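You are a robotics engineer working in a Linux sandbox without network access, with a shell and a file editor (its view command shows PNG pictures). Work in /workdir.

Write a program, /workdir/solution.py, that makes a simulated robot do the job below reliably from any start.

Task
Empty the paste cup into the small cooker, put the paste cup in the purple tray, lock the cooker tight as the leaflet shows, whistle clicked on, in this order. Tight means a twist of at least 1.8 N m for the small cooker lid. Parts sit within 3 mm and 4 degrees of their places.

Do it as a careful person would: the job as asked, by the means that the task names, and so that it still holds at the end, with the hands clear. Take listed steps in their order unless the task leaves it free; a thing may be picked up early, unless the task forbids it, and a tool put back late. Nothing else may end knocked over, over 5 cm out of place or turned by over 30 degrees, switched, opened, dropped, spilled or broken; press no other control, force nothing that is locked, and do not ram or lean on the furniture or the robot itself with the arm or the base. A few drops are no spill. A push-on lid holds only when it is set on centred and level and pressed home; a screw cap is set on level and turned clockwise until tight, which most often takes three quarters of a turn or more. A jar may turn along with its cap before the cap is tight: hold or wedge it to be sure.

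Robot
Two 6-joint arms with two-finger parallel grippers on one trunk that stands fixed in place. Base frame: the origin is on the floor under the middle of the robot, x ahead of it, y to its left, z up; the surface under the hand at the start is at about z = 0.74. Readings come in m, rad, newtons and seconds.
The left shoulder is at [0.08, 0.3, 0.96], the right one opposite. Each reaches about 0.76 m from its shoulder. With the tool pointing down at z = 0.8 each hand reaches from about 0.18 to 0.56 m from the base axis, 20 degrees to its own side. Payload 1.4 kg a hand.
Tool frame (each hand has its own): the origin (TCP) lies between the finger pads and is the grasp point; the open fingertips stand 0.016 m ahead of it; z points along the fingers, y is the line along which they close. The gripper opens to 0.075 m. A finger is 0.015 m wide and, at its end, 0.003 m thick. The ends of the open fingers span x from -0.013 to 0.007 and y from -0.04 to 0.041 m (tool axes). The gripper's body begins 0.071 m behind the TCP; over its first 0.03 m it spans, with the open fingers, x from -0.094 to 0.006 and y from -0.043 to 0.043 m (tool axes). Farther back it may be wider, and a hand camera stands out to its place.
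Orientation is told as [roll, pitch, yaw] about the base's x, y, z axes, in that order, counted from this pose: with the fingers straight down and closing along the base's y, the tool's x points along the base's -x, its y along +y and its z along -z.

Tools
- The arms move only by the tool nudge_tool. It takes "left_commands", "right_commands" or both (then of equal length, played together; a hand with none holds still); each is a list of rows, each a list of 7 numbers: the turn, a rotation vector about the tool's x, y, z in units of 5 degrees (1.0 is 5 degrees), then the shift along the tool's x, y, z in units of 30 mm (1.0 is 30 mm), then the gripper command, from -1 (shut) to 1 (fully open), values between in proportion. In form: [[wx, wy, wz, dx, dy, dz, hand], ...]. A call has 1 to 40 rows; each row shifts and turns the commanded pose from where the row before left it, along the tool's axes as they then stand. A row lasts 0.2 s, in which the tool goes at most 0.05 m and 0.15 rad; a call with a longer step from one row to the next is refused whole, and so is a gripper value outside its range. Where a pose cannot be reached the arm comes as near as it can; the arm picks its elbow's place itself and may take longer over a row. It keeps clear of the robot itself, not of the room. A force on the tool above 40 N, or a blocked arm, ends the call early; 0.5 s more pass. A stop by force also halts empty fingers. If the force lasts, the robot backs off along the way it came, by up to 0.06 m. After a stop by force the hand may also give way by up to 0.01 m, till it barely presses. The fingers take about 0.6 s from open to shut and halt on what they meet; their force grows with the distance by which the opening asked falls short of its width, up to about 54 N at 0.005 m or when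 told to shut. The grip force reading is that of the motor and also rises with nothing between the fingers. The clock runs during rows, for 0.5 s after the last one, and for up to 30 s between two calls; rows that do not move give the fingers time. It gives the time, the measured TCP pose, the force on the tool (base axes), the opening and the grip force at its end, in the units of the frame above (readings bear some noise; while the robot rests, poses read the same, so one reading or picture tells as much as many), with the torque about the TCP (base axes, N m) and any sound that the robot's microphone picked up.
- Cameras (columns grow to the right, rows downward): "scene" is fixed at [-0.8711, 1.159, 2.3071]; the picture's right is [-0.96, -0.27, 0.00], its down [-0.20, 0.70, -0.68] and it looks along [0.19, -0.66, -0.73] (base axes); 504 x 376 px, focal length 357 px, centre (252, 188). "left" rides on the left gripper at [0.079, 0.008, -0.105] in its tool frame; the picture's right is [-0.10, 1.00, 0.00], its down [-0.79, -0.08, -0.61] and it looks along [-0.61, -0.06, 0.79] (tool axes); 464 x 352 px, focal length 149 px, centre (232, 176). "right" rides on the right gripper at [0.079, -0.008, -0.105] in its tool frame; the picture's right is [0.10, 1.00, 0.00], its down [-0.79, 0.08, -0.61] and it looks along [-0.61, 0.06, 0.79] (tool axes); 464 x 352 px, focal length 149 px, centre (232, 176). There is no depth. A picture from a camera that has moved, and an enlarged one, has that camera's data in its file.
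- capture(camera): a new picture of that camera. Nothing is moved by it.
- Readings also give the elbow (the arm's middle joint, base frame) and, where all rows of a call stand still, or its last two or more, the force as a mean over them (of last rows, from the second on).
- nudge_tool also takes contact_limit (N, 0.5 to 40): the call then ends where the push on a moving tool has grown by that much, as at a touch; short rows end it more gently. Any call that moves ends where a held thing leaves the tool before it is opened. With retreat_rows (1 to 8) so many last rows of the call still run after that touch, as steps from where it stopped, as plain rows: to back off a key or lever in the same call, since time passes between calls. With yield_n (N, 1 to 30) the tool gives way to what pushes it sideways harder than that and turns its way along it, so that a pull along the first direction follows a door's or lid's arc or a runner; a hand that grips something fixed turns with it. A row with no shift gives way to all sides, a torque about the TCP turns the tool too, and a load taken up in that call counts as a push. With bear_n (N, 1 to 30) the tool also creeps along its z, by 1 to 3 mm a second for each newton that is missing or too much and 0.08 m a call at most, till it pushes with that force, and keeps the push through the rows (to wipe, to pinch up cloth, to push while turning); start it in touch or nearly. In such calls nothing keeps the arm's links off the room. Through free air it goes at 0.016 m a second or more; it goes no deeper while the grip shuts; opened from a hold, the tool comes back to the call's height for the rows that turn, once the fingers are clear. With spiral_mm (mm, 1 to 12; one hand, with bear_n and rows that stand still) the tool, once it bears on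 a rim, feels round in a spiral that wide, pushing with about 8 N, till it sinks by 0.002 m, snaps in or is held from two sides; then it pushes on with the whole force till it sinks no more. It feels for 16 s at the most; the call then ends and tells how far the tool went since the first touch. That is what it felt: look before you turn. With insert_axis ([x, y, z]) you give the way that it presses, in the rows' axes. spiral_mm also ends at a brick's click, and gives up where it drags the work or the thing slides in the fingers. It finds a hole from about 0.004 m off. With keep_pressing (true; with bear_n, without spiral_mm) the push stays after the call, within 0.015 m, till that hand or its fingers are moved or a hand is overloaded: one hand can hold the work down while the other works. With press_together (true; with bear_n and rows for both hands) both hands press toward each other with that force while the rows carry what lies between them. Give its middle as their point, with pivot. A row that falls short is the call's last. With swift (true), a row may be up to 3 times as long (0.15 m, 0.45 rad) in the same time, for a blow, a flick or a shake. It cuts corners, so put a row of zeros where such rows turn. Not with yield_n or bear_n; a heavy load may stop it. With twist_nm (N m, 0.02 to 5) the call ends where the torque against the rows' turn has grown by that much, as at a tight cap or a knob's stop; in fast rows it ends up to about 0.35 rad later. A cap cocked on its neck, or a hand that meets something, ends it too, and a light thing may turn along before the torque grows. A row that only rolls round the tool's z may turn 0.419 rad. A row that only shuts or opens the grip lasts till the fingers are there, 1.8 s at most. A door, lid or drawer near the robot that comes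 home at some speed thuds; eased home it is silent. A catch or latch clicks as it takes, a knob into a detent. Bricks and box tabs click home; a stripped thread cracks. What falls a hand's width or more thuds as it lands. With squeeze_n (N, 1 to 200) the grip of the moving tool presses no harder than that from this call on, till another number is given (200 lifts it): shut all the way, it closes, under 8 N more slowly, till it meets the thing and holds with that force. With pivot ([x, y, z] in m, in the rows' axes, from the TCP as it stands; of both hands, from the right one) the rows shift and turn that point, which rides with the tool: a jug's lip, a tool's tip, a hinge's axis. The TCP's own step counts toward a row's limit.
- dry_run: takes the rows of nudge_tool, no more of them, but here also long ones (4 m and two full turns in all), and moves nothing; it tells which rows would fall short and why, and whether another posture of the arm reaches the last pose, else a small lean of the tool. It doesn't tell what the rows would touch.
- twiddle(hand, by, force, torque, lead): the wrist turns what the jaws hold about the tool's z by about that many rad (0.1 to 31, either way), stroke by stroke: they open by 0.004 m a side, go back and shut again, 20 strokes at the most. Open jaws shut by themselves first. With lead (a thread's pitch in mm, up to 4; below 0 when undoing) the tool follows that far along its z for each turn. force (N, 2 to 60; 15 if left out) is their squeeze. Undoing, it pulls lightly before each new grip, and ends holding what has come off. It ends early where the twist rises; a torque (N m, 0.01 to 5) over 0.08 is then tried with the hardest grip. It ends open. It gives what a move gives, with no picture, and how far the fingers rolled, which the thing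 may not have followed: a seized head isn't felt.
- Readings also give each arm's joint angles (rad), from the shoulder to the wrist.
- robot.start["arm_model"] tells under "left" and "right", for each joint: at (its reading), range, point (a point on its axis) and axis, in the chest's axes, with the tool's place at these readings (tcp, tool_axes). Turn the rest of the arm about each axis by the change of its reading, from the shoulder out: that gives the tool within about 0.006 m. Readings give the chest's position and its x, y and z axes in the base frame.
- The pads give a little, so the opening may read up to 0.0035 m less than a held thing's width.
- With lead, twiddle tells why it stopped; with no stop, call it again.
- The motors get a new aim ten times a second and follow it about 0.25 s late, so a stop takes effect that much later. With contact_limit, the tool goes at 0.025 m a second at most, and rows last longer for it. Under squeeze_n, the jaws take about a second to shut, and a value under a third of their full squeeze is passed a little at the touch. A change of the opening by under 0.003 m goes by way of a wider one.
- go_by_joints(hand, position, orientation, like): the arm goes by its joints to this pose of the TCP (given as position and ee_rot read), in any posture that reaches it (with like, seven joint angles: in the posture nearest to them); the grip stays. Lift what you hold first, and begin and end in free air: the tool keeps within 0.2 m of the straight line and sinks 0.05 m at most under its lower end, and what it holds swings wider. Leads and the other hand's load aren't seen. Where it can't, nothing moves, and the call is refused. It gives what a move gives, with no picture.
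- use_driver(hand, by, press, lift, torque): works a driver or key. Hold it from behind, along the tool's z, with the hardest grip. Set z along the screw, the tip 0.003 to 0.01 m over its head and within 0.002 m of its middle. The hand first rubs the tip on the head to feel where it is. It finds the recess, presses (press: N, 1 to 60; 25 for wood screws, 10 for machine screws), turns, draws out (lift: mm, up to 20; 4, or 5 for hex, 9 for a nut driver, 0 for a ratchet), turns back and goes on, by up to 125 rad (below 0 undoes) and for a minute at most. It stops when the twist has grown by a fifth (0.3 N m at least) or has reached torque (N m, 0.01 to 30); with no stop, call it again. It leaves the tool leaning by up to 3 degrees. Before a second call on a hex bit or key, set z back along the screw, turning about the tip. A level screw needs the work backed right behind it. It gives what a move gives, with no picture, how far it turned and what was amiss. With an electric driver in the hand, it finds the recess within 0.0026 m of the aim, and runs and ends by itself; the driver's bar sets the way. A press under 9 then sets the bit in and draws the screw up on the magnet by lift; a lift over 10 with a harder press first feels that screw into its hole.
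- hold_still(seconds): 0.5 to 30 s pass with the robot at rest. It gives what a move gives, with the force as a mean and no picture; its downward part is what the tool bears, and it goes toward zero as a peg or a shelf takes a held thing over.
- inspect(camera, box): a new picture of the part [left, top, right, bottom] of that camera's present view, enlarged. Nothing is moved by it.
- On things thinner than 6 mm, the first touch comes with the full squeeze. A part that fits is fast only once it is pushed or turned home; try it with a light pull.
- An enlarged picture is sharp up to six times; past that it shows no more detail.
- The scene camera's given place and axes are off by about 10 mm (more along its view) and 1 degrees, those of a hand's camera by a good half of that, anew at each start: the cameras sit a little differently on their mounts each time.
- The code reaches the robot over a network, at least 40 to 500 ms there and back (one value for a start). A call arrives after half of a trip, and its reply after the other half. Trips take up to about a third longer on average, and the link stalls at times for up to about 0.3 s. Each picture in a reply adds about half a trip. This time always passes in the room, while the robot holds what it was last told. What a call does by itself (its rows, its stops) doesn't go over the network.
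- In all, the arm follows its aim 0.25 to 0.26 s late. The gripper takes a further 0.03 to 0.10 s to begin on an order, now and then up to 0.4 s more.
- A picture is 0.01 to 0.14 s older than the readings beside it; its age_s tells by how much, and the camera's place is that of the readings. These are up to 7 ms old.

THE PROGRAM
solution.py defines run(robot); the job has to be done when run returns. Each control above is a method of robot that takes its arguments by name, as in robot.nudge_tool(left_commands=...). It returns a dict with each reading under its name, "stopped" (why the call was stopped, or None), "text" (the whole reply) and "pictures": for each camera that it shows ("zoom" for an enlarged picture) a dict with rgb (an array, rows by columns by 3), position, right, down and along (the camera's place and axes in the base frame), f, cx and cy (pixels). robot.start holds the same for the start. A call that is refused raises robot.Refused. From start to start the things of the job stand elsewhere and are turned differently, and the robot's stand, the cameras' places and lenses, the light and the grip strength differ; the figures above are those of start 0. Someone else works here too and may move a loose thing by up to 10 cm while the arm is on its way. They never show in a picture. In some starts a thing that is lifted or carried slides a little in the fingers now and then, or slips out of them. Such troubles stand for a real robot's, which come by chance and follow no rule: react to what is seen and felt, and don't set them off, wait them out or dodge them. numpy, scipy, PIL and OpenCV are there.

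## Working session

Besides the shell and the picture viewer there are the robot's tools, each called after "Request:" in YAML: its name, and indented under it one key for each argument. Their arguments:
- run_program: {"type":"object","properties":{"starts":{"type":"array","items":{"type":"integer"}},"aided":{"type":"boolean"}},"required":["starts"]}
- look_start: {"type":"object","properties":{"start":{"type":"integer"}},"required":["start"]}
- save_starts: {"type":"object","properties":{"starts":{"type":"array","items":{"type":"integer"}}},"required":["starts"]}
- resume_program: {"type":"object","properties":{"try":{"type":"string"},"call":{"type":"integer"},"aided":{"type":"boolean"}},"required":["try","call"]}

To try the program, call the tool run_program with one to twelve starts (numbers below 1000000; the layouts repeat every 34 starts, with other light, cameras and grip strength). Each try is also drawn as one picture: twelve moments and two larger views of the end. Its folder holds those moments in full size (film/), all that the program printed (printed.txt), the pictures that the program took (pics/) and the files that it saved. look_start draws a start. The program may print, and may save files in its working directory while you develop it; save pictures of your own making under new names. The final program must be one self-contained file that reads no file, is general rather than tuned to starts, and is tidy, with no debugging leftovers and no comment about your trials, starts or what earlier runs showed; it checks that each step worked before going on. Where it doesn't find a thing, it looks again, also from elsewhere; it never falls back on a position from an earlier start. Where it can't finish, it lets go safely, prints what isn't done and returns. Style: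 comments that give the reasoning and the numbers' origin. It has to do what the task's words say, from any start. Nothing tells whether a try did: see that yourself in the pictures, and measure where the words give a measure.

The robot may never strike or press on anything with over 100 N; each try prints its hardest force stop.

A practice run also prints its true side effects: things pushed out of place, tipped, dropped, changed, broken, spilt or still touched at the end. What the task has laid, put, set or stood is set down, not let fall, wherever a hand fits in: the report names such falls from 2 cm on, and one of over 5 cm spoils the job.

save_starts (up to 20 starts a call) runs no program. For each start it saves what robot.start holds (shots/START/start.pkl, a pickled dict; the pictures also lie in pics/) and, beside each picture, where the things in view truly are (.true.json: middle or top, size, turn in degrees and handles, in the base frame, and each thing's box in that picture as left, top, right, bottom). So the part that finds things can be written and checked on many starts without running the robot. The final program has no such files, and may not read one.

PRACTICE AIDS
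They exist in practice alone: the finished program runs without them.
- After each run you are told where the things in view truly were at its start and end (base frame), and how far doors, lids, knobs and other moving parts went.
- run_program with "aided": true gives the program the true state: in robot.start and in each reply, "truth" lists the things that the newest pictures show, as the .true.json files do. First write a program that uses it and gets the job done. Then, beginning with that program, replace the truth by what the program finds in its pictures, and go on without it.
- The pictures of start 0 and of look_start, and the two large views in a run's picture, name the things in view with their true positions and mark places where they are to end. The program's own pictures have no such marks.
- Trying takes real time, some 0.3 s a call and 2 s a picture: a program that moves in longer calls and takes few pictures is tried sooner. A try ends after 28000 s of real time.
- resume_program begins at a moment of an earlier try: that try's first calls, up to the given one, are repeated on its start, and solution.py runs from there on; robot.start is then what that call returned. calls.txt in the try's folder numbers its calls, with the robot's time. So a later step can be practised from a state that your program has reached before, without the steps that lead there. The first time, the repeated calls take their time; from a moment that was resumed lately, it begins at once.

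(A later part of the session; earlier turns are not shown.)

```bash
cd /workdir && cat src/30_things.py src/40_vision.py
```

```text
# -------------------------------------------------------------------- things
# Each thing has its frame at the middle of its foot, with x along its handle. Sizes are the parts' own,
# measured on them.

GREY, PURPLE, YELLOW, STEEL, RED, DARK, WHITE, GLOSS, ANY = range(9)  # colour features; ANY expects nothing


def ring(radius, z, count):
    angle = (np.arange(count) + 0.5) * 2 * np.pi / count
    return vectors(radius * np.cos(angle), radius * np.sin(angle), z)


class Drum:
    """An upright cylinder, or a ring if it has a hole."""

    def __init__(self, radius, low, high, hole=-1.0):
        self.radius, self.low, self.high, self.hole = radius, low, high, hole

    def sideways(self, x, y):
        out = np.hypot(x, y)
        return np.maximum(out - self.radius, self.hole - out)

    def distance(self, points):
        side = self.sideways(points[..., 0], points[..., 1])
        level = np.maximum(points[..., 2] - self.high, self.low - points[..., 2])
        return np.hypot(np.maximum(side, 0), np.maximum(level, 0)) + np.minimum(np.maximum(side, level), 0)

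    def skin(self):
        count = int(self.radius / 0.003) + 6
        return np.vstack([ring(self.radius, z, count) for z in (self.low, self.high)])


class Block(Drum):
    """A box, given by its spans along x and y."""

    def __init__(self, xs, ys, low, high):
        self.xs, self.ys, self.low, self.high = xs, ys, low, high

    def sideways(self, x, y):
        x, y = np.maximum(self.xs[0] - x, x - self.xs[1]), np.maximum(self.ys[0] - y, y - self.ys[1])
        return np.hypot(np.maximum(x, 0), np.maximum(y, 0)) + np.minimum(np.maximum(x, y), 0)

    def skin(self):
        return np.array(list(itertools.product(np.linspace(*self.xs, 6), self.ys, (self.low, self.high))))


# An outline is a function of the eye's place in the thing's frame. It gives one row for each edge point:
# the point, the outward normal, the tangent, the feature found inside, and how far inside to test it.

def edge_rows(points, normals, tangents, feature, inset):
    points, normals, tangents = np.broadcast_arrays(points, normals, tangents)
    return np.hstack([points, normals, tangents, np.tile([feature, inset], (len(points), 1))])


def wall(points, normals, high, feature, inset):
    """An upright wall's outline is its foot where it faces the eye, and its top where it faces away."""
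    def outline(eye):
        facing = ((eye - points) * normals).sum(1) > 0
        seen = np.c_[points[:, :2], np.where(facing == (eye[2] > points[:, 2]), points[:, 2], high)]
        return edge_rows(seen, normals, np.cross([0, 0, 1], normals), feature, inset)
    return outline


def arc(radius, z, feature, inset, count=40):
    """The foot of a round wall, on the side that faces the eye."""
    def outline(eye):
        angle = np.arctan2(eye[1], eye[0]) + np.linspace(-0.9, 0.9, count) * np.arccos(min(radius / length(eye[:2]), 1))
        normals = vectors(np.cos(angle), np.sin(angle), 0)
        rows = edge_rows(radius * normals + [0, 0, z], normals, np.cross([0, 0, 1], normals), feature, inset)
        return rows if length(eye[:2]) > 0.4 * abs(eye[2] - z) + radius else rows[:0]  # hidden from above
    return outline


def circle(radius, low, high, feature, inset, count=60, hole=False):
    return wall(ring(radius, low, count), ring(-1.0 if hole else 1.0, 0, count), high, feature, inset)


def border(corners, feature, inset, spacing=0.008):
    """A wall through corners (x, y, low, high) that run anticlockwise, and its mirror image about x."""
    corners, points, normals = np.array(corners), [], []
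    for a, b in zip(corners, corners[1:]):
        count = int(length((b - a)[:2]) / spacing) + 1
        points += [a + (b - a) * (i + 0.5) / count for i in range(count)]
        normals += [np.array([b[1] - a[1], a[0] - b[0], 0]) / length((b - a)[:2])] * count
    points, normals = np.vstack([points, np.multiply(points, [1, -1, 1, 1])]), np.array(normals)
    return wall(points[:, :3], np.vstack([normals, normals * [1, -1, 1]]), points[:, 3], feature, inset)


def flanks(radius, low, high, feature, count=5, flare=0.0):
    """The two lines at which a round wall turns away from the eye; its radius grows by `flare` per height."""
    def outline(eye):
        half = np.arccos(min((radius + flare * eye[2]) / length(eye[:2]), 1))
        angle = np.arctan2(eye[1], eye[0]) + np.repeat([-half, half], count)
        normals, z = vectors(np.cos(angle), np.sin(angle), 0), np.tile(np.linspace(low, high, count), 2)
        points = (radius + flare * z)[:, None] * normals + vectors(0, 0, z)
        rows = edge_rows(points, normals, flare * normals + [0, 0, 1], feature, min(radius, 0.004))
        return rows if length(eye[:2]) > 0.6 * abs(eye[2] - high) + radius else rows[:0]  # too short from above
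    return outline


class Thing:
    """A part with its shape for planning (`solids`), for finding (`spots`) and for measuring (`edges`).

    `spots` are (feature, points, weight) that do not depend on how it is turned. `pose` is relative to
    `parent`: an arm's tool, another thing, or None for the base frame.
    """

    def __init__(self, name, solids, spots, edges, turns=False, weight=0.0, centre=(0, 0, 0)):
        self.name, self.solids, self.spots, self.edges, self.turns = name, solids, spots, edges, turns
        self.weight, self.centre = weight, np.array([centre], float)
        self.pose, self.parent, self.hidden = None, None, False
        self.skin = np.vstack([solid.skin() for solid in solids]) if solids else None
        self.size = length(self.skin).max() if solids else 0.0

    def world(self):
        if self.parent is None:
            return self.pose
        return (self.parent.tool() if isinstance(self.parent, Arm) else self.parent.world()) @ self.pose

    def holder(self):
        return self.parent if isinstance(self.parent, Arm) else None

    def outline(self, eye):
        return np.vstack([edge(eye) for edge in self.edges])

    def distance(self, points):
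        return np.min([solid.distance(points) for solid in self.solids], axis=0)


TRAY_FLOOR = 0.004
TRAY_HALF = np.array([0.11, 0.155])
GASKET_REST = 0.014  # the gasket waits on four posts in the tray
GASKET_RADIUS = 0.0765  # of the middle of its section
GASKET_SEAT = 0.105  # the ledge inside the pot's rim
LID_SEAT = 0.098  # the skirt of a seated lid reaches 10 mm below the pot's rim
WHISTLE_SEAT = 0.037  # above the lid's foot
HANDLE_END = 0.2138


def handle(low, high):
    """Solids and outline of the long handle, which the pot and the lid have alike."""
    corners = [(HANDLE_END, 0), (HANDLE_END, 0.0085), (0.2072, 0.0139), (0.14, 0.0124), (0.115, 0.0177), (0.09, 0.0184)]
    return ([Block((0.071, 0.125), (-0.0185, 0.0185), low, high), Block((0.12, HANDLE_END), (-0.014, 0.014), low, high)],
            border([(x, y, low, high) for x, y in corners], GLOSS, 0.005))


def make_things():
    # Upright steel walls mirror the table, so only their upper faces look grey.
    blocks, edge = handle(0.0737, 0.0888)
    pot = Thing(
        "pot",
        [Drum(0.076, 0, 0.1), Drum(0.0845, 0.101, 0.108), Block((-0.104, -0.075), (-0.023, 0.023), 0.077, 0.086), *blocks],
        [(GREY, ring(0.079, 0.107, 24), 1), (GREY, ring(0.06, 0.107, 12), -0.4), (GREY, ring(0.098, 0.107, 16), -0.6)],
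        [circle(0.0842, 0.1075, 0.108, GREY, 0.004), circle(0.0738, 0.1028, 0.1056, GREY, 0.004, 48, hole=True), edge,
         flanks(0.0759, 0.015, 0.07, ANY), arc(0.0752, 0.0078, ANY, 0.004, 12),
         border([(-0.088, 0.023, 0.0783, 0.085), (-0.104, 0.023, 0.0783, 0.085), (-0.104, 0, 0.0783, 0.085)], GREY, 0.005)],
        turns=True)
    blocks, edge = handle(0.017, 0.0316)
    lid = Thing(
        "lid",
        [Drum(0.089, 0, 0.016), Drum(0.05, 0.01, 0.025), Drum(0.004, 0.02, 0.05),
         Block((0.1, 0.195), (-0.0107, 0.0107), 0, 0.017), *blocks],
        [(GREY, ring(0.04, 0.025, 8), 0.4), (GREY, ring(0.074, 0.018, 20), 0.6), (GREY, ring(0.108, 0.006, 24), -1)],
        [circle(0.0866, 0.0131, 0.0167, GREY, 0.005, 72), arc(0.0882, 0, ANY, 0.004, 24), edge,
         border([(0.19, 0.0107, 0.001, 0.017), (0.11, 0.0107, 0.001, 0.017)], GLOSS, 0.005)],
        turns=True, weight=3.2, centre=(0.03, 0, 0.02))
    gasket = Thing(
        "gasket", [Drum(0.0805, 0, 0.006, hole=0.0725)],
        [(DARK, ring(GASKET_RADIUS, 0.003, 24), 1), (DARK, ring(0.063, 0.003, 12), -0.5),
         (DARK, ring(0.09, 0.003, 12), -0.5)],
        [circle(0.0805, 0.0005, 0.0041, DARK, 0.004), circle(0.0721, 0.0005, 0.0041, DARK, 0.004, hole=True)], weight=0.2)
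    cup = Thing(
        "cup", [Drum(0.028, 0, 0.072)],
        [(YELLOW, ring(0.018, 0.072, 12), 1), (YELLOW, ring(0.038, 0.072, 12), -1)],
        [circle(0.0274, 0.0715, 0.0715, STEEL, 0.004, 40), flanks(0.0246, 0.01, 0.06, ANY, flare=0.044),
         arc(0.0232, 0, ANY, 0.004, 6)],
        weight=1.0, centre=(0, 0, 0.03))
    whistle = Thing(
        "whistle", [Drum(0.014, 0, 0.031)],
        [(RED, ring(0.006, 0.029, 6), 1), (RED, ring(0.024, 0.025, 10), -1)],
        [circle(0.0107, 0.0193, 0.0286, RED, 0.004, 24), flanks(0.0107, 0.021, 0.027, RED, 3),
         flanks(0.0138, 0.004, 0.014, ANY, 4)], weight=0.6, centre=(0, 0, 0.015))
    sides = [[(0.1092, 0), (0.1092, 0.14)], [(0.095, 0.1542), (-0.095, 0.1542)], [(-0.1092, 0.14), (-0.1092, 0)]]
    tray = Thing(
        "tray",
        [Block((x - 0.004, x + 0.004), (-0.155, 0.155), 0, 0.014) for x in (-0.106, 0.106)]
        + [Block((-0.11, 0.11), (y - 0.004, y + 0.004), 0, 0.014) for y in (-0.151, 0.151)],
        [(PURPLE, ring(r, 0, int(110 * r) + 3), 2.5 * r * (1 - (r / 0.18)**2)) for r in np.arange(0.015, 0.21, 0.02)],
        [border([(x, y, 0.009, 0.009) for x, y in side], PURPLE, 0.006, 0.012) for side in sides], turns=True)
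    # The leaflet faces the robot and leans back from its foot. It is only ever an obstacle.
    across = np.linspace(-0.2, 0.2, 15)
    leaflet = Thing(
        "leaflet", [Block((x, 0.2), (-0.26, 0.26), 0, top) for x, top in ((0, 0.09), (0.03, 0.18), (0.06, 0.27))],
        [(WHITE, vectors(0.42 * z, across, z), 0.3) for z in (0.01, 0.05, 0.09, 0.13)]
        + [(WHITE, vectors(-0.012, across, 0), -0.8), (WHITE, vectors(0.004, [-0.23, 0.23], 0.008), -0.3)], [])
    return tray, lid, pot, cup, gasket, whistle, leaflet


# A finger's section at some heights along the tool's z: its thickness at the camera's side (x = 5.6 mm)
# and the x of its far edge, in mm.
FINGER_Z = np.array([-62, -41, -33, -25, -17, -9, -1, 7, 13.4, 15.5])
FINGER_THICKNESS = np.array([22, 20.3, 17, 13.6, 10.1, 7.1, 5.8, 4.3, 3.1, 1.5])
FINGER_FAR = np.array([-85, -55, -47.3, -40.8, -34.3, -28.1, -21.5, -13.4, -6.9, -4.4])


def finger_edges(width, side, z):
    """Points on a finger's outer near edge, inner near edge and far edge."""
    inner = width * 500 - 0.12
    return [vectors(x, side * y, z) / 1000 for x, y in (
        (5.6, inner + np.interp(z, FINGER_Z, FINGER_THICKNESS)), (5.6, inner),
        (np.interp(z, FINGER_Z, FINGER_FAR), inner + 0.041 * (15 - z)))]


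def make_fingers(arm):
    """The fingers as a thing of known place, by which the camera's mount is calibrated."""
    def outline(_):
        rows = []
        for side in (-1, 1):
            near = finger_edges(arm.width, side, np.linspace(-38, 12.5, 30))[0]
            far = finger_edges(arm.width, side, np.linspace(-23, 12, 22))[2]
            tip = vectors(0.0051, side * (arm.width / 2 + np.array([0.0006, 0.0009, 0.0012])), 0.016)
            for points, normal in ((near, [0, side, 0]), (far, [0, -side, 0]), (tip, [0, 0, 1])):
                rows.append(edge_rows(points, normal, np.gradient(points, axis=0) * 1000, DARK, 0.0015))
        return np.vstack(rows)
    fingers = Thing("fingers", [], [], [outline])
    fingers.pose, fingers.parent = np.eye(4), arm
    return fingers


def balls(points, radius):
    return np.concatenate([points, np.broadcast_to(radius, points.shape[:-1])[..., None]], -1)


def hand_parts(width):
    """The hand as convex groups of balls (x, y, z, radius) in tool axes; the fingers come first."""
    parts = []
    for side in (-1, 1):
        outer, inner, far = finger_edges(width, side, FINGER_Z)
        parts.append(balls(np.vstack([outer, inner, far, (outer + far)[:5] / 2]), 0.0005))
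    body = itertools.product(np.linspace(-0.08, -0.008, 4), np.linspace(-0.04, 0.04, 4), [-0.085])
    return parts + [balls(np.array(list(body)), 0.017), balls(vectors(-0.044, 0, [-0.115, -0.14, -0.166]), 0.034),
                    np.array([[0.086, 0, -0.113, 0.02], [0.055, 0, -0.125, 0.01], [0.025, 0, -0.125, 0.01]])]


def link_parts(joints):
    """Upper arm, forearm and wrist link as rows of balls in the base frame."""
    parts = []
    for first, count, radius in ((1, 5, 0.04), (2, 7, 0.035), (3, 2, 0.038)):
        a, b = joints[..., first:first + 1, :], joints[..., first + 1:first + 2, :]
        parts.append(balls(a + (b - a) * np.linspace(0, 1, count)[:, None], radius))
    return parts


def arm_parts(arm, q, width):
    tool, joints = arm.chain(q)
    return [balls(place(tool, part[:, :3]), part[:, 3]) for part in hand_parts(width)] + link_parts(joints)
# -------------------------------------------------------------------- vision

class Picture:
    """A hand camera's picture, its colour features, and the parts of it that the arms cover."""

    def __init__(self, data, arm, arms):
        self.arm, self.focal, self.centre = arm, data["f"], np.array([data["cx"], data["cy"]])
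        rgb = data["rgb"].astype(np.float32)
        self.size = np.array(rgb.shape[1::-1])
        self.colour = cv2.GaussianBlur(rgb / 255, (0, 0), 0.7)
        # Log ratios of the channels do not change with brightness; the added 12 calms the noise in the dark.
        # Wood has red/blue near e^0.8 and red/green near e^0.45; a colour cast moves these by about 0.1.
        red, green, blue = np.moveaxis(np.log(cv2.GaussianBlur(rgb, (0, 0), 0.8) + 12), -1, 0)
        greenish, bright = green - (red + blue) / 2, np.maximum(np.maximum(red, green), blue)
        grey = np.clip((0.5 - np.hypot(red - blue, 1.7 * greenish)) / 0.35, 0, 1)
        yellow = (greenish - 0.1) / 0.2
        self.features = np.clip(np.dstack([
            grey, (blue - green - 0.08) / 0.25, yellow, np.maximum(grey, yellow), (red - green - 0.6) / 0.3,
            (5.3 - bright) / 1.3, grey * (bright - 4.5) / 0.5, np.maximum(grey, (4.6 - bright) / 0.6), 0 * grey]), 0, 1)
        self.free = np.ones(rgb.shape[:2], np.uint8)
        for each in arms:
            for part in arm_parts(each, each.q, each.width)[:4 if each is arm else None]:
                self.cover(part, 0.002 if each is arm else 0.008)

    def cover(self, part, margin):
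        corners = np.array(list(itertools.product((-0.75, 0.75), repeat=3)))
        points = (part[:, None, :3] + (part[:, None, 3:] + margin) * corners).reshape(-1, 3)
        pixels, depth = self.project(invert(self.arm.camera()), points)
        if (depth > 0.02).sum() > 2:
< truncated lines 286-350 >
...ard deviations, from degrees and mm."""
    return np.array([tilt * DEG, tilt * DEG, yaw * DEG, sideways / 1000, sideways / 1000, height / 1000])


class World:
    """What is known of the things, the joint offsets and the camera mounts: one Kalman filter.

    The motors' readings are off by degrees, but the things have known sizes and stand on a level table.
    So each picture tells both where a thing is and how the camera, and with it the hand, truly stands.
    """

    def __init__(self, motors):
        self.robot, self.arms = motors.robot, motors.arms
        self.things = make_things()
        self.tray, self.lid, self.pot, self.cup, self.gasket, self.whistle, self.leaflet = self.things
        keys = [*self.things, *itertools.product(self.arms, ("joints", "mount"))]
        self.slot = {key: slice(6 * i, 6 * i + 6) for i, key in enumerate(keys)}
        self.cov = np.zeros((6 * len(keys), 6 * len(keys)))
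        self.random = np.random.default_rng(0)
        self.lenses = motors.robot.start["pictures"]
        self.area = None  # corners of a part of the table that is known to be there
        for arm in self.arms:
            # The stated errors: 2 to 6 degrees for the hand, about 5 mm and 0.5 degrees for its camera.
            # Yet the fingertips are only some millimetres off, so the joints' errors largely cancel there.
            tip = arm.jacobian(arm.q, np.zeros(3))
            joints = self.slot[arm, "joints"]
            alone = np.array([0.8, 2.2, 2.2, 2.2, 2.2, 2.2]) * DEG
            self.cov[joints, joints] = np.linalg.inv(np.diag(alone**-2) + tip.T @ tip / 0.0035**2)
            self.loosen((arm, "mount"), spread(0.4, 0.4, 3.5, 6))

    def loosen(self, key, deviation):
        self.cov[self.slot[key], self.slot[key]] += np.diag(np.square(deviation))

    def put(self, thing, pose, deviation, parent=None):
        """Start a thing's estimate anew at a pose in the base frame."""
        thing.parent, thing.pose = parent, np.eye(4)
        thing.pose = invert(thing.world()) @ pose
        self.cov[self.slot[thing]] = self.cov[:, self.slot[thing]] = 0
        self.loosen(thing, deviation * [1, 1, thing.turns, 1, 1, 1])

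    def motion(self, body):
        """How an arm's tool or a thing moves with each number of the state."""
        motion = np.zeros((6, len(self.cov)))
        if isinstance(body, Arm):
            motion[:, self.slot[body, "joints"]] = body.screws()
        elif body is not None:
            motion = self.motion(body.parent)
            if body in self.slot:
                motion[:, self.slot[body]] = adjoint(body.world())
        return motion

    def view_motion(self, arm, thing):
        """How a thing moves before a camera with each number of the state, in the thing's own axes."""
        camera = self.motion(arm)
        camera[:, self.slot[arm, "mount"]] = adjoint(arm.camera())
        return adjoint(invert(thing.world())) @ (self.motion(thing) - camera)

    def view_cov(self, arm, thing):
        motion = self.view_motion(arm, thing)
        return motion @ self.cov @ motion.T

    def state(self):
        return [(arm.offset, arm.mount) for arm in self.arms], [thing.pose for thing in self.things]

    def set_state(self, state, change):
        for arm, (offset, mount) in zip(self.arms, state[0]):
            offset = offset + change[self.slot[arm, "joints"]]
            arm.q, arm.offset = arm.q + offset - arm.offset, offset
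            arm.mount = mount @ small_move(change[self.slot[arm, "mount"]])
        for thing, pose in zip(self.things, state[1]):
            thing.pose = None if pose is None else pose @ small_move(change[self.slot[thing]])

    def visible(self, picture, thing, pose):
        """The outline rows of a thing at a pose that nothing hides, and their share of all rows."""
        eye = origin(picture.arm.camera())
        rows = thing.outline(place(invert(pose), eye[None])[0])
        pixels, depth = picture.project(invert(picture.arm.camera()) @ pose, rows[:, :3])
        shown = picture.shows(pixels, masked=bool(thing.solids)) & (depth > 0.02)
        points = place(pose, rows[:, :3])
        towards = (eye - points) / length(eye - points)[:, None]
        rays = points[:, None] + towards[:, None] * np.r_[0.006:0.06:0.004, 0.06:0.2:0.008][:, None]
        front = ((eye - rays) * towards[:, None]).sum(-1) > 0
        for other in self.things if thing.solids else ():
            if other.pose is not None and other not in (self.tray, self.leaflet):
                gap = other.distance(place(invert(pose if other is thing else other.world()), rays))
                shown &= ~(front & (gap < (-0.002 if other is thing else 0.001))).any(1)
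        return rows[shown], shown.mean()

    def match(self, picture, thing, pose, cov):
        """Search near a pose for the one whose outline fits the colours best. Gives it and its score."""
        rows, share = self.visible(picture, thing, pose)
        if share < 0.2:
            return pose, 0.0
        view, rows = invert(picture.arm.camera()) @ pose, rows[::1 + len(rows) // 100]
        values, axes = np.linalg.eigh(cov)
        scale = axes * np.sqrt(np.maximum(values, 0))
        # Cross-entropy search in units of the expected error, which also costs a little score.
        mean, root = np.zeros(6), 1.3 * np.eye(6)
        for count in (900, 500, 300, 200, 200):
            tries = mean + self.random.normal(size=(count, 6)) @ root.T
            scores = picture.contrast(view @ small_move(tries @ scale.T), rows).mean(1)
            best = tries[np.argsort(0.004 * length(tries)**2 - scores)[:count // 15]]
            mean, root = best.mean(0), 1.15 * np.linalg.cholesky(np.cov(best.T) + 1e-6 * np.eye(6))
        return pose @ small_move(scale @ best[0]), picture.contrast(view @ small_move(scale @ best[0]), rows).mean()

    def fit(self, picture, thing, pose):
        """Update the filter from a thing's edges, first sought around `pose`. Tells whether they fit."""
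        arm, state, change = picture.arm, self.state(), np.zeros(len(self.cov))
        rows, _ = self.visible(picture, thing, pose)
        view = invert(arm.camera()) @ pose
        if len(rows) < 14:
            return False
        blur = max(1.0, 0.0007 * picture.focal / np.median(picture.project(view, rows[:, :3])[1]))
        for reach in np.array([3, 3, 2, 2, 1.5, 1.5]) * blur:
            pixels, normal, clear = picture.find_edges(view, rows, reach)

            def misses(seen):
                return ((pixels - picture.project(seen, rows[:, :3])[0]) * normal).sum(-1)

            # Edges are good to 0.3 px and shapes to 0.3 mm. Neighbouring points err alike, so a thing
            # counts as 30 points at most, and all of its edges may lie a little too far out together.
            noise = np.hypot(0.3, 0.0003 * picture.focal / picture.project(view, rows[:, :3])[1])
            weight = clear / (1 + (misses(view) / (0.4 * reach))**2) / noise**2 * min(1, 30 / len(rows))
            weights = np.diag(weight) - np.outer(weight, weight) / (weight.sum() + 1 / noise.mean()**2)
            for _ in range(2):
                view = invert(arm.camera()) @ thing.world()
                slopes = (misses(view) - misses(view @ small_move(1e-6 * np.eye(6)))).T / 1e-6
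                slopes = slopes @ self.view_motion(arm, thing)
                gain = np.linalg.solve(np.eye(len(change)) + self.cov @ slopes.T @ weights @ slopes, self.cov)
                change = gain @ slopes.T @ weights @ (misses(view) + slopes @ change)
                self.set_state(state, change)
            view = invert(arm.camera()) @ thing.world()
        # Body and handle must each fit, else a thing that was turned would pass for unchanged.
        support, contrast = clear & (abs(misses(view)) < blur), picture.contrast(view, rows)
        far = (length(rows[:, :2]) > 0.095) & thing.turns
        fits = all(support[part].mean() > 0.42 and support[part].mean() * contrast[part].mean() > 0.08
                   for part in (far, ~far) if part.sum() > 10)
        surprise = change @ np.linalg.pinv(self.cov, hermitian=True, rcond=1e-12) @ change
        self.note = [(round(support[part].mean(), 2), round(contrast[part].mean(), 2)) for part in (~far, far) if part.sum() > 10], round(surprise)
        if not fits or surprise > 40:  # six free numbers should give about 6
            self.set_state(state, 0 * change)
            return False
        self.cov = (gain + gain.T) / 2
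        return True

    def shoot(self, arm, box=None):
        reply = self.robot.capture(camera=arm.name) if box is None else self.robot.inspect(camera=arm.name, box=box)
        for each in self.arms:
            # The readings' errors change somewhat with posture and load.
            self.loosen((each, "joints"), np.full(6, 0.25 * DEG * np.sqrt(min(each.travel, 1.5))))
            each.travel = 0.0
        return Picture(next(iter(reply["pictures"].values())), arm, self.arms)

    def calibrate(self, arm):
        """Measure the camera's mount from the outline of the open fingers."""
        picture, fingers = self.shoot(arm, [116, 120, 348, 296]), make_fingers(arm)
        pose, _ = self.match(picture, fingers, fingers.world(), self.view_cov(arm, fingers))
        return self.fit(picture, fingers, pose)

    def frame(self, arm, things):
        """The part of a camera's view that holds some things, enlarged four times at the most."""
        lens = self.lenses[arm.name]
        points = np.vstack([place(invert(arm.camera()) @ thing.world(), thing.skin) for thing in things])
        pixels = [lens["cx"], lens["cy"]] + lens["f"] * points[:, :2] / np.maximum(points[:, 2:], 0.03)
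        size = np.array(lens["rgb"].shape[1::-1])
        low, high = np.clip([pixels.min(0) - 14, pixels.max(0) + 14], 0, size)
        half = size * np.clip(((high - low) / size).max(), 0.25, 1) / 2
        middle = np.clip((low + high) / 2, half, size - half)
        return [int(corner) for corner in (*(middle - half), *(middle + half))]

    def track(self, picture, thing, slack):
        """Measure a thing close to where it is believed to be. `slack` is how far it may have shifted."""
        before = self.cov.copy()
        self.loosen(thing, slack * [1, 1, thing.turns, 1, 1, 1])
        pose, score = self.match(picture, thing, thing.world(), self.view_cov(picture.arm, thing))
        if score > 0.11 and self.fit(picture, thing, pose):
            return True
        self.cov = before
        return False

    def floor(self, pose):
        """The height of the table or of the tray's floor under a pose."""
        inside = self.tray.pose is not None and (abs(origin(invert(self.tray.world()) @ pose)[:2]) < TRAY_HALF).all()
        return TABLE + TRAY_FLOOR * inside

    def candidates(self, picture, thing):
        """The few places at which the colours fit a thing best; close to its last place, if it has one."""
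        camera, xs, ys = picture.arm.camera(), np.arange(0.15, 0.85, 0.006), np.arange(-0.8, 0.75, 0.006)
        poses, eye = shift(xs[:, None], ys, TABLE + GASKET_REST * (thing is self.gasket)), origin(camera)
        # Seen more than about 50 degrees off the vertical, things are too flat to tell apart.
        near = length(origin(poses) - eye) < (1.6 if thing.edges else 2.2) * (eye[2] - TABLE)
        if thing.pose is not None:
            near &= length(origin(poses) - origin(thing.world())) < 0.25
        scores = np.zeros(near.shape, np.float32)
        scores[near] = picture.spot_score(invert(camera) @ poses[near], thing.spots)
        peaks = np.argwhere((scores == cv2.dilate(scores, np.ones((11, 11)))) & (scores > 0.2))
        found = []
        for i, j in sorted(peaks, key=lambda peak: -scores[tuple(peak)])[:8]:
            # The leaflet's drawings can look like the things, so what is seen against it does not count.
            top = origin(poses[i, j]) + [0, 0, 0 if thing.turns else thing.skin[:, 2].max()]
            sight = eye + (top - eye) * np.linspace(0.5, (eye[2] - TABLE) / (eye[2] - top[2]), 30)[:, None]
            if self.leaflet.pose is None or self.leaflet.distance(place(invert(self.leaflet.pose), sight)).min() > 0.002:
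                found.append((scores[i, j], poses[i, j]))
        return [pose for score, pose in found[:3] if score > found[0][0] - 0.25]

    def detect(self, picture, thing):
        """Search the whole picture for a thing and start its estimate anew. Most of it has to show."""
        before, camera = (thing.pose, thing.parent, self.cov.copy()), picture.arm.camera()
        # All else stands level on its floor, but the gasket may be on its posts, off them, or askew.
        rest = spread(1.5, 0, 0, 6) if thing is self.gasket else spread(0.2, 0, 0, 0.3)
        found = []
        for pose in self.candidates(picture, thing):
            if thing in (self.cup, self.whistle):
                pose = shift(*origin(pose)[:2], self.floor(pose))
            if thing.turns:
                turned = pose @ turn(2, np.arange(0, 360, 4) * DEG)
                outlines = [thing.outline(origin(eye)) for eye in invert(turned) @ camera]
                pose = turned[np.argmax([
                    picture.contrast(view, rows, 1.5) @ picture.shows(picture.project(view, rows[:, :3])[0])
                    for view, rows in zip(invert(camera) @ turned, outlines)])]
            self.put(thing, pose, np.zeros(6))
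            if not thing.edges:
                return True
            cov = self.view_cov(picture.arm, thing)
            cov[3:5], cov[:, 3:5] = 0, 0  # the search has already taken up the camera's sideways error
            found.append((*self.match(picture, thing, pose, cov + np.diag((rest + spread(0, 4, 12 if thing is self.tray else 7, 0))**2)), pose[2, 3]))
        pose, score, height = max(found, key=lambda each: each[1], default=(None, 0, 0))
        if score > (0.8 if thing is self.tray else 0.4):
            self.put(thing, upright(*origin(pose)[:2], height, heading(pose)), rest + spread(0, 10, 50, 0))
            rows, share = self.visible(picture, thing, pose)
            whole = share > 0.55 and (not thing.turns or (rows[:, 0] > 0.095).sum() > 14)
            if whole and self.fit(picture, thing, pose):
                return True
        thing.pose, thing.parent, self.cov = before
        return False

    def find(self, picture, thing):
        """Measure a thing if it is as it was or has shifted a little; else, if it should show, search for it."""
        if thing.pose is None:
            return self.detect(picture, thing)
        if thing.holder():
            return any(self.track(picture, thing, spread(*slack)) for slack in ((1, 1, 0.7, 0.7), (6, 4, 5, 5)))
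        share = self.visible(picture, thing, thing.world())[1]
        if share > 0.3 and self.track(picture, thing, spread(0, 0.3, 0.4, 0)):
            return True
        return share > 0.45 and (self.track(picture, thing, spread(0.5, 4, 5, 0.5)) or self.detect(picture, thing))
```

```bash
cd /workdir && sed -n 24,100p src/40_vision.py
```

```text
    def cover(self, part, margin):
        corners = np.array(list(itertools.product((-0.75, 0.75), repeat=3)))
        points = (part[:, None, :3] + (part[:, None, 3:] + margin) * corners).reshape(-1, 3)
        pixels, depth = self.project(invert(self.arm.camera()), points)
        if (depth > 0.02).sum() > 2:
            cv2.fillConvexPoly(self.free, cv2.convexHull(pixels[depth > 0.02].astype(np.int32)), 0)

    def project(self, view, points):
        """Pixels and depths of points; `view` is their frame as seen from the camera."""
        points = place(view, points)
        depth = points[..., 2]
        return self.centre + self.focal * points[..., :2] / np.maximum(depth, 0.005)[..., None], depth

    def index(self, pixels):
        column, row = np.moveaxis(np.clip(pixels, 0, self.size - 1).astype(int), -1, 0)
        return row, column

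    def shows(self, pixels, masked=True):
        inside = ((pixels > 2) & (pixels < self.size - 2)).all(-1)
        return inside & (self.free[self.index(pixels)] > 0) if masked else inside

    def feature(self, pixels, which):
        return self.features[(*self.index(pixels), np.asarray(which, int))]

    def spot_score(self, view, spots):
        """How well the colours fit a thing at each of many places; zero where too little of it shows."""
        score, enough = 0, True
        for which, points, weight in spots:
            pixels, _ = self.project(view, points)
            shown = self.shows(pixels)
            score = score + weight * (self.feature(pixels, which) * shown).sum(-1) / np.maximum(shown.sum(-1), 1)
            enough = enough & (shown.mean(-1) > 0.55)
        return score * enough

    def contrast(self, view, rows, wide=1.0):
        """How much more of its feature lies inside each edge point than outside it."""
        step = rows[:, 3:6] * rows[:, 10:] * wide
        inner, outer = (self.project(view, rows[:, :3] + way * step)[0] for way in (-1, 1))
        change = length(self.colour[self.index(inner)] - self.colour[self.index(outer)])
        return self.feature(inner, rows[:, 9]) - self.feature(outer, rows[:, 9]) + np.minimum(change, 0.25)

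    def find_edges(self, view, rows, reach):
        """The best edge within `reach` pixels of each outline point: its pixel, normal and whether it is clear."""
        pixels, _ = self.project(view, rows[:, :3])
        outward, along = (self.project(view, rows[:, :3] + 1e-4 * rows[:, k:k + 3])[0] - pixels for k in (3, 6))
        normal = along[:, ::-1] * [1, -1] / (length(along)[:, None] + 1e-12)
        normal *= np.sign((normal * outward).sum(1))[:, None]
        way = np.arange(-reach - 2, reach + 2.01, 0.5)
        line = pixels[:, None] + way[:, None] * normal[:, None]
        colour = cv2.remap(self.colour, (line - 0.5).astype(np.float32), None, cv2.INTER_LINEAR,
                           borderMode=cv2.BORDER_REPLICATE)
        slope = length(colour[:, 2:] - colour[:, :-2])
        before, here, after = slope[:, 2:-4], slope[:, 3:-3], slope[:, 4:-2]
        feature = self.feature(line, rows[:, 9:10])
        likely = np.clip(0.3 + 2 * (feature[:, :-8] - feature[:, 8:]), 0.1, 1)
        strength = np.sqrt(here) * likely * (here >= before) * (here >= after) * (here > 0.025)
        best = np.argmax(strength * np.exp(-0.7 * (way[4:-4] / reach)**2), axis=1)
        before, here, after, strength = (v[np.arange(len(rows)), best] for v in (before, here, after, strength))
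        offset = way[4:-4][best] + 0.25 * (before - after) / np.minimum(before - 2 * here + after, -1e-9)
        return pixels + offset[:, None] * normal, normal, strength > 0.02


def adjoint(pose):
    """Turns a small move in the pose's own axes into spin and velocity at the base origin."""
    axes = pose[:3, :3]
    return np.hstack([screws(axes.T, origin(pose)), np.vstack([0 * axes, axes])])


def spread(tilt, yaw, sideways, height):
    """A pose's standard deviations, from degrees and mm."""
    return np.array([tilt * DEG, tilt * DEG, yaw * DEG, sideways / 1000, sideways / 1000, height / 1000])


class World:
    """What is known of the things, the joint offsets and the camera mounts: one Kalman filter.
```

```bash
cd /workdir && cat src/50_plan.py
```

```text
# ------------------------------------------------------------------ planning

ROOM = 0.010  # least clearance at the work, about twice the calibrated error of the hand
TRANSIT = 0.025  # least clearance on the way, where the soft arm strays more
SLACK = 3.5 * DEG  # kept from the joints' limits, for friction lag and later corrections
RISE = np.array([0, 0.025, 0.06])  # every grasp and every place is entered from above, through these heights
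ALL_ROUND = np.arange(0, 360, 10) * DEG
SHELF = [Block((-0.3, 0.15), (-0.38, 0.38), 0, 0.93), Drum(0.06, 0, 2)]  # the robot's own shelf and mast

PUSH_POINT = np.array([-0.006, 0, 0.015])  # the shut fingertips' corner that meets a handle's side
PUSH_FORCE = 13.0  # N; at 0.195 m from the axis this is 2.5 N m
LOCK_TURN = 36.5 * DEG  # from setting the lid on to its stop, where the handles are in line


class Hold:
    """How a thing is held: tool poses in its frame, a merit for each, and the jaws before and at the grasp."""

    def __init__(self, tools, merit, opening, width, yaws=ALL_ROUND):
        self.tools = turn(2, yaws) @ tools[:, None]  # a round thing may be held from any side
        self.merit, self.opening, self.width, self.yaws = np.asarray(merit, float), opening, width, yaws


class Goal:
    """Poses at which a thing may be set down, each with a merit, relative to the thing that is to bear it."""

    def __init__(self, support, poses, merit=0.0):
        self.support, self.poses, self.merit = support, poses, merit + np.zeros(len(poses))

    def world(self):
        return self.poses if self.support is None else self.support.world() @ self.poses


def make_holds(world):
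    """The hand leans outward, since that adds reach and brings the work into its camera's view."""
    cup, rim, lid, knob = (np.array(tilts) for tilts in (
        (25, 35, 45, 55), (38, 38, 26, 26, 46, 46), (20, 32, 8, -6, 20, 32, 8, 41), (40, 28, 48)))
    # The gasket is pinched across its section, the fingertips' lower corner level with its underside.
    corner = 0.016 * np.cos(rim * DEG) + 0.006 * np.sin(rim * DEG)
    sides, backward = np.array([1, -1] * 3), np.repeat([0, 1], 4)
    return {
        world.cup: Hold(hand(0, 0, 0.047, 0, cup * DEG), [0, 0, 0, 0], OPEN, 0.0535),
        world.gasket: Hold(hand(GASKET_RADIUS, -0.004 * sides, corner, sides * np.pi / 2, rim * DEG),
                           -abs(rim - 38) / 50, 0.03, 0.0065),
        # The lid is heavy, so it is held where the handle joins it.
        world.lid: Hold(hand(0.105, 0, 0.031 + 0.002 * (lid > 40), np.pi * (1 - backward), lid * DEG),
                        -abs(lid - 20) / 80 - 0.15 * backward, 0.07, 0.0386, yaws=np.zeros(1)),
        world.whistle: Hold(hand(0, 0, 0.02, 0, knob * DEG), -abs(knob - 40) / 50, 0.055, 0.0268)}


def gap(solid, frame, parts):
    """The least distance from a solid or thing at a frame to each group of balls."""
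    return (solid.distance(place(invert(frame), parts[..., :3])) - parts[..., 3]).min(-1)


def gap_between(parts, others):
    apart = cdist(parts.reshape(-1, 4)[:, :3], others[:, :3]) - others[:, 3]
    return (apart.min(1).reshape(parts.shape[:-1]) - parts[..., 3]).min(-1)


class Planner:
    """Chooses among sampled poses by reach and by clearance from all that is known to be there."""

    def __init__(self, world):
        self.world, self.arms, self.holds = world, world.arms, make_holds(world)

    def other(self, arm):
        return self.arms[arm is self.arms[0]]

    def bulk(self, arm, q):
        """An arm and what it holds, as balls."""
        parts = arm_parts(arm, q, arm.width)
        for thing in self.world.things:
            if thing.parent is arm:
                parts.append(balls(place(arm.tool(q) @ thing.pose, thing.skin), 0.004))
        return np.concatenate(parts, -2)

    def clearance(self, arm, q, width, carried=None, grip=None, touch=(), others=None):
        """The room around an arm in each posture. Fingers and a carried thing may meet the things in `touch`."""
        parts = arm_parts(arm, q, width)
        if carried is not None:
            parts.insert(0, balls(place(arm.tool(q) @ grip, carried.skin), 0.0))
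        fine, coarse = np.concatenate(parts[:-6], -2), np.concatenate(parts[-6:], -2)
        whole = np.concatenate(parts[:-3], -2)
        # Fingers go where they are sent more exactly than the wrist does, so they need less room.
        room = np.minimum(fine[..., 2].min(-1) + 0.022, (coarse[..., 2] - coarse[..., 3]).min(-1) - TRAY_FLOOR) - TABLE
        room = np.min([room, *(gap(solid, np.eye(4), whole) for solid in SHELF),
                       gap(Drum(0.07, 0, 1.1), shift(*arm.base[:2]), whole)], axis=0)
        for thing in self.world.things:
            if thing.pose is not None and thing is not carried and thing.holder() is None:
                room = np.minimum(room, gap(thing, thing.world(), coarse))
                if thing not in touch:
                    room = np.minimum(room, gap(thing, thing.world(), fine) + 0.005)
        if others is not None:  # both arms err, so they keep farther apart
            room = np.minimum(room, gap_between(np.concatenate(parts, -2), others) - 0.012)
        return room

    def rate(self, arm, tools, width, carried=None, grip=None, touch=(), others=None, need=ROOM):
        """Scores from 0 to 2 for moves, whose poses run along the first axis; minus infinity if impossible."""
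        q = arm.solve(tools)
        slack, score = arm.slack(q).min(0), np.full(q.shape[1:-1], -np.inf)
        good = slack > SLACK
        if good.any():
            grip = None if grip is None else np.broadcast_to(grip, tools.shape)[:, good]
            room = self.clearance(arm, q[:, good], width, carried, grip, touch, others).min(0)
            score[good] = np.where(room > need, np.minimum(room / 0.022, 1), -np.inf)
            score[good] += np.minimum(slack[good] / (15 * DEG), 1) - 0.15 * abs(q[0, good, 4])
        return score

    def access(self, arm, thing, goal, tools=None):
        """For each of a goal's poses and each kind of hold: the best score, and its tool pose in the thing's frame."""
        hold = self.holds[thing]
        tools = hold.tools if tools is None else tools
        moves = shift(z=RISE[:, None, None, None]) @ goal.world()[:, None, None] @ tools
        score = self.rate(arm, moves, hold.opening, thing, invert(tools), touch=(goal.support,))
        return score.max(-1) + goal.merit[:, None], tools[np.arange(len(tools)), score.argmax(-1)]

    def transfer(self, thing, goal, pour=False):
        """The best arm and hold to take a thing to a goal: (score, arm, tool pose in the thing's frame)."""
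        hold, options = self.holds[thing], []
        for arm in self.arms:
            (score,), (tools,) = self.access(arm, thing, Goal(None, thing.world()[None]))
            for kind in np.flatnonzero(np.isfinite(score)):
                end = self.access(arm, thing, goal, hold.tools[kind][None])[0].max(initial=-np.inf)
                if pour:  # a cup that cannot go straight on to the tray will be set down for the other arm
                    end = self.pour(arm, invert(tools[kind]))[0] + max(0.5 * end, -0.3)
                options.append((score[kind] + hold.merit[kind] + end, arm, tools[kind]))
        return max(options, key=lambda option: option[0], default=(-np.inf, None, None))

    def room_at(self, thing, poses):
        """How far a thing would stand from all others at each of some poses; the tray does not count."""
        skins = balls(place(poses, thing.skin), 0.0)
        return np.min([gap(each, each.world(), skins) for each in self.world.things
                       if each not in (thing, self.world.tray) and each.pose is not None and not each.holder()], axis=0)

    def stopover(self, thing, goal):
        """Free places to set a thing down for a new grasp, from which some hold leads on to the goal."""
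        world, count = self.world, 300 if thing.turns else 40
        x, y, yaw = world.random.uniform([*world.area[0], 0], [*world.area[1], 2 * np.pi], (10 * count, 3)).T
        spots = upright(x, y, TABLE, yaw)
        # A place is beside the tray, or for a small thing well inside it.
        outside = (abs(place(invert(world.tray.world()) @ spots, thing.skin)[..., :2]) - TRAY_HALF).max(-1)
        inside = (outside.max(1) < -0.03) & (thing is world.whistle)
        spots[inside, 2, 3] += TRAY_FLOOR
        spots = spots[(inside | (outside.min(1) > 0.015)) & (self.room_at(thing, spots) > 0.02)][:count]
        merit = np.full(len(spots), -np.inf)
        for arm in self.arms:
            onward = self.access(arm, thing, goal)[0].max(0) + self.holds[thing].merit
            if np.isfinite(onward).any():
                good = np.isfinite(onward)
                here = self.access(arm, thing, Goal(None, spots), self.holds[thing].tools[good])[0]
                merit = np.maximum(merit, (here + onward[good]).max(1))
        merit -= length(origin(spots) - origin(thing.world()))
        return Goal(None, spots[np.isfinite(merit)], merit[np.isfinite(merit)])

    def tray_places(self):
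        """Places for the cup, the better the more room they leave at the things that are handled later."""
        world, (x, y) = self.world, TRAY_HALF - 0.047
        poses = shift(np.linspace(-x, x, 4)[:, None], np.linspace(-y, y, 7), TRAY_FLOOR).reshape(-1, 4, 4)
        spots = world.tray.world() @ poses
        room = self.room_at(world.cup, spots)
        good = (room > 0.012) & (length((origin(spots) - origin(world.gasket.world()))[:, :2]) > GASKET_RADIUS)
        return Goal(world.tray, poses[good], 10 * np.minimum(room[good], 0.06) - 0.6)

    def pour(self, arm, grip):
        """The best way to tip the held cup over the pot: (score, the cup's poses in the pot's frame)."""
        pot, cup = self.world.pot, self.world.cup
        angle = np.arange(0, 141, 10)[:, None, None] * DEG
        # The lip stays 1 cm short of the pot's axis, as the paste leaves it with some speed.
        tipped = turn(2, ALL_ROUND[:, None]) @ shift(-0.01) @ turn(1, angle) @ shift(-0.028, 0, -0.072) @ turn(2, ALL_ROUND)
        above = pot.world() @ shift(z=0.165) @ tipped @ invert(grip)
        tipped = tipped[:, arm.slack(arm.solve(above[[0, 5, 11]])).min(0) > -5 * DEG]
        if tipped.shape[1] == 0:
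            return -np.inf, None
        # It is as low as it can be with cup and hand 15 mm above the plane of the rim.
        body = np.vstack([*hand_parts(self.holds[cup].width), balls(place(grip, cup.skin), 0.0)])
        height = 0.108 + 0.015 - (place(tipped @ invert(grip), body[:, :3])[..., 2] - body[:, 3]).min(-1)
        tipped = shift(z=height) @ tipped
        q = arm.solve(pot.world() @ tipped @ invert(grip))
        slack = np.minimum.accumulate(arm.slack(q))
        smooth = abs(np.diff(q, axis=0, prepend=q[:1])).max(-1) < 35 * DEG
        room = self.clearance(arm, q, self.holds[cup].width, cup, grip)
        count = np.logical_and.accumulate((slack > 2.5 * DEG) & smooth & (room > ROOM)).sum(0)
        # The paste runs from 55 degrees on and is out by 110; more tilt clears the last of it.
        score = np.where(count > 11, 0.3 * (count - 12) + np.minimum(slack[11] / (10 * DEG), 1), -np.inf)
        score -= 12 * (height[6:12].max(0) - 0.16)
        best = np.argmax(score)
        return score[best], tipped[:count[best], best]

    def push_poses(self, pot, way, angles, radius, skew, tilt):
        """Tool poses that push, the pot's handle anticlockwise (way 1) or the lid's clockwise (way -1)."""
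        height = 0.078 if way > 0 else LID_SEAT + 0.022
        tip = turn(2, angles) @ shift(radius, -way * 0.014, height) @ turn(2, -angles)
        return pot @ tip @ hand(0, 0, 0, way * np.pi / 2 + skew, tilt) @ shift(*-PUSH_POINT)

    def pushers(self, pot):
        """Two arms that can push the handles together: (score, [(arm, way, radius, skew, tilt)])."""
        # With less than 55 degrees of tilt, the wide root of the fingers would meet the other handle.
        skew, tilt = (v.ravel() * DEG for v in np.meshgrid(np.arange(-40, 41, 10), (58, 64)))
        best = -np.inf, None
        for (holder, pusher), radius in itertools.product((self.arms, self.arms[::-1]), (0.195, 0.175, 0.155)):
            ranked = []
            for arm, way, angles in ((holder, 1, [-9, -9, 3]), (pusher, -1, [38, 38, -5])):
                poses = self.push_poses(pot, way, np.array(angles)[:, None] * DEG, radius, skew, tilt)
                poses[0] = shift(z=0.04) @ poses[0]
                score = self.rate(arm, poses, 0.0, touch=(self.world.pot, self.world.lid)) - abs(skew) - abs(tilt - 58 * DEG)
                force = way * pot[:3, 1] * PUSH_FORCE * 0.195 / radius
                ranked.append([(score[i], (arm, way, radius, skew[i], tilt[i]), q) for i, q in enumerate(arm.solve(poses[2]))
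                               if np.isfinite(score[i]) and arm.slack(q + arm.deflection(q, force, PUSH_POINT)) > 0])
            for a, b in itertools.product(*ranked):
                score = a[0] + b[0] + 20 * (radius - 0.195)
                if score > best[0] and gap_between(np.vstack(arm_parts(holder, a[2], 0.0)[2:]),
                                                   np.vstack(arm_parts(pusher, b[2], 0.0))) > 0.008:
                    best = score, [a[1], b[1]]
        return best

    def line(self, arm, goal):
        """Joint angles for a straight move of the tool."""
        step = difference(arm.tool(), goal)
        parts = np.linspace(0, 1, int(max(length(step[3:]) / 0.004, length(step[:3]) / 0.03)) + 2)[1:]
        path = arm.solve(arm.tool() @ small_move(parts[:, None] * step))
        if arm.slack(path[-1]) < -0.5 * DEG or abs(np.diff([arm.q, *path], axis=0)).max() > 15 * DEG:
            raise Trouble("a straight move is out of reach")
        return path

    def route(self, arm, goal, level=False):
        """A free joint path to a posture: direct if possible, else by one or two points higher up."""
        carried = next((thing for thing in self.world.things if thing.parent is arm), None)
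        grip, others = carried and carried.pose, self.bulk(self.other(arm), self.other(arm).q)

        def room(q):
            return self.clearance(arm, q, max(arm.width, arm.opening), carried, grip, others=others)

        def leg(a, b):
            path = np.linspace(a, b, int(abs(b - a) @ [25, 25, 20, 10, 10, 4]) + 2)
            if level:
                poses = arm.tool(path) @ grip
                path = arm.solve(upright(*origin(poses).T, heading(poses)) @ invert(grip))
                if arm.slack(path).min() < DEG or abs(np.diff(path, axis=0)).max() > 25 * DEG:
                    return None
            # Near its ends a path needs no more room than they have themselves.
            away = [length(origin(arm.tool(path)) - origin(arm.tool(end))) for end in (arm.q, goal)]
            need = np.minimum(TRANSIT, np.minimum(*(own - 0.002 + 0.15 * far for own, far in zip(ends, away))))
            return path if (room(path) > need).all() else None

        ends = room(np.array([arm.q, goal]))
        if ends[1] < 0.3 * ROOM or arm.slack(goal) < 0:
            raise Trouble("there is no room where the hand should go")
        direct = leg(arm.q, goal)
        if direct is not None:
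            return direct
        for scatter in (0.2, 0.5):
            share = self.world.random.uniform(-0.1, 1.1, (400, 1))
            points = arm.q + share * (goal - arm.q) + self.world.random.normal(size=(400, 6)) * scatter - [0, 0.25, 0, 0, 0, 0]
            points = points[arm.slack(points) > SLACK]
            points = points[room(points) > TRANSIT + 0.01]
            legs = [[], []]
            for point in sorted(points, key=lambda point: length(point - arm.q) + length(goal - point))[:50]:
                there, onward = leg(arm.q, point), leg(point, goal)
                if there is not None and onward is not None:
                    return np.vstack([there, onward])
                for found, path in zip(legs, (there, onward)):
                    found += [] if path is None else [path]
            for there, onward in itertools.product(legs[0][:6], legs[1][:6]):
                between = leg(there[-1], onward[0])
                if between is not None:
                    return np.vstack([there, between, onward])
        raise Trouble("no free way was found")

    def viewpoint(self, arm, points, distance, slant, others):
        """The posture from which a camera best sees some points, keeping clear of the balls `others`.

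        `distance` and `slant` (from the vertical) are those that the line of sight should have.
        """
        middle = (points.min(0) + points.max(0)) / 2
        bearing = np.arctan2(*(middle - arm.base)[1::-1])
        yaw, tilt, far, aside = (v.ravel() for v in np.meshgrid(
            bearing + np.arange(-100, 101, 20) * DEG, np.arange(-5, 56, 10) * DEG, (0.8, 1, 1.25, 1.55), (-0.5, 0, 0.5)))
        # The part of the picture that the fingers leave free is centred 8 degrees off the tool's z.
        sight = vectors(-0.14, aside, 1)
        sight *= (far * distance / length(sight))[:, None]
        tools = hand(*middle, yaw, tilt) @ shift(*-(origin(arm.mount) + sight).T)
        score = self.rate(arm, tools[None], arm.width, others=others, need=TRANSIT)
        good = np.isfinite(score)
        if not good.any():
            return None
        eyes, seen = origin(tools[good] @ arm.mount)[:, None], place(invert(tools[good] @ arm.mount), points)
        shown = (abs(seen[..., 0]) < 1.3 * seen[..., 2]) & (abs(seen[..., 1] / seen[..., 2] + 0.62) < 0.5)
        rays = points - eyes
        for *centre, radius in others[others[:, 3] > 0.005]:
            along = np.clip(((centre - eyes) * rays).sum(-1) / length(rays)**2, 0, 1)
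            shown &= length(eyes + along[..., None] * rays - centre) > radius + 0.008
        steep = np.arccos((eyes[:, 0, 2] - middle[2]) / (far[good] * distance))
        score = (0.2 * score - abs(np.log(far)) - 0.3 * abs(aside))[good] + 4 * shown.mean(1) - 5 * (steep - slant)**2
        return arm.solve(tools[good][score.argmax()])
```

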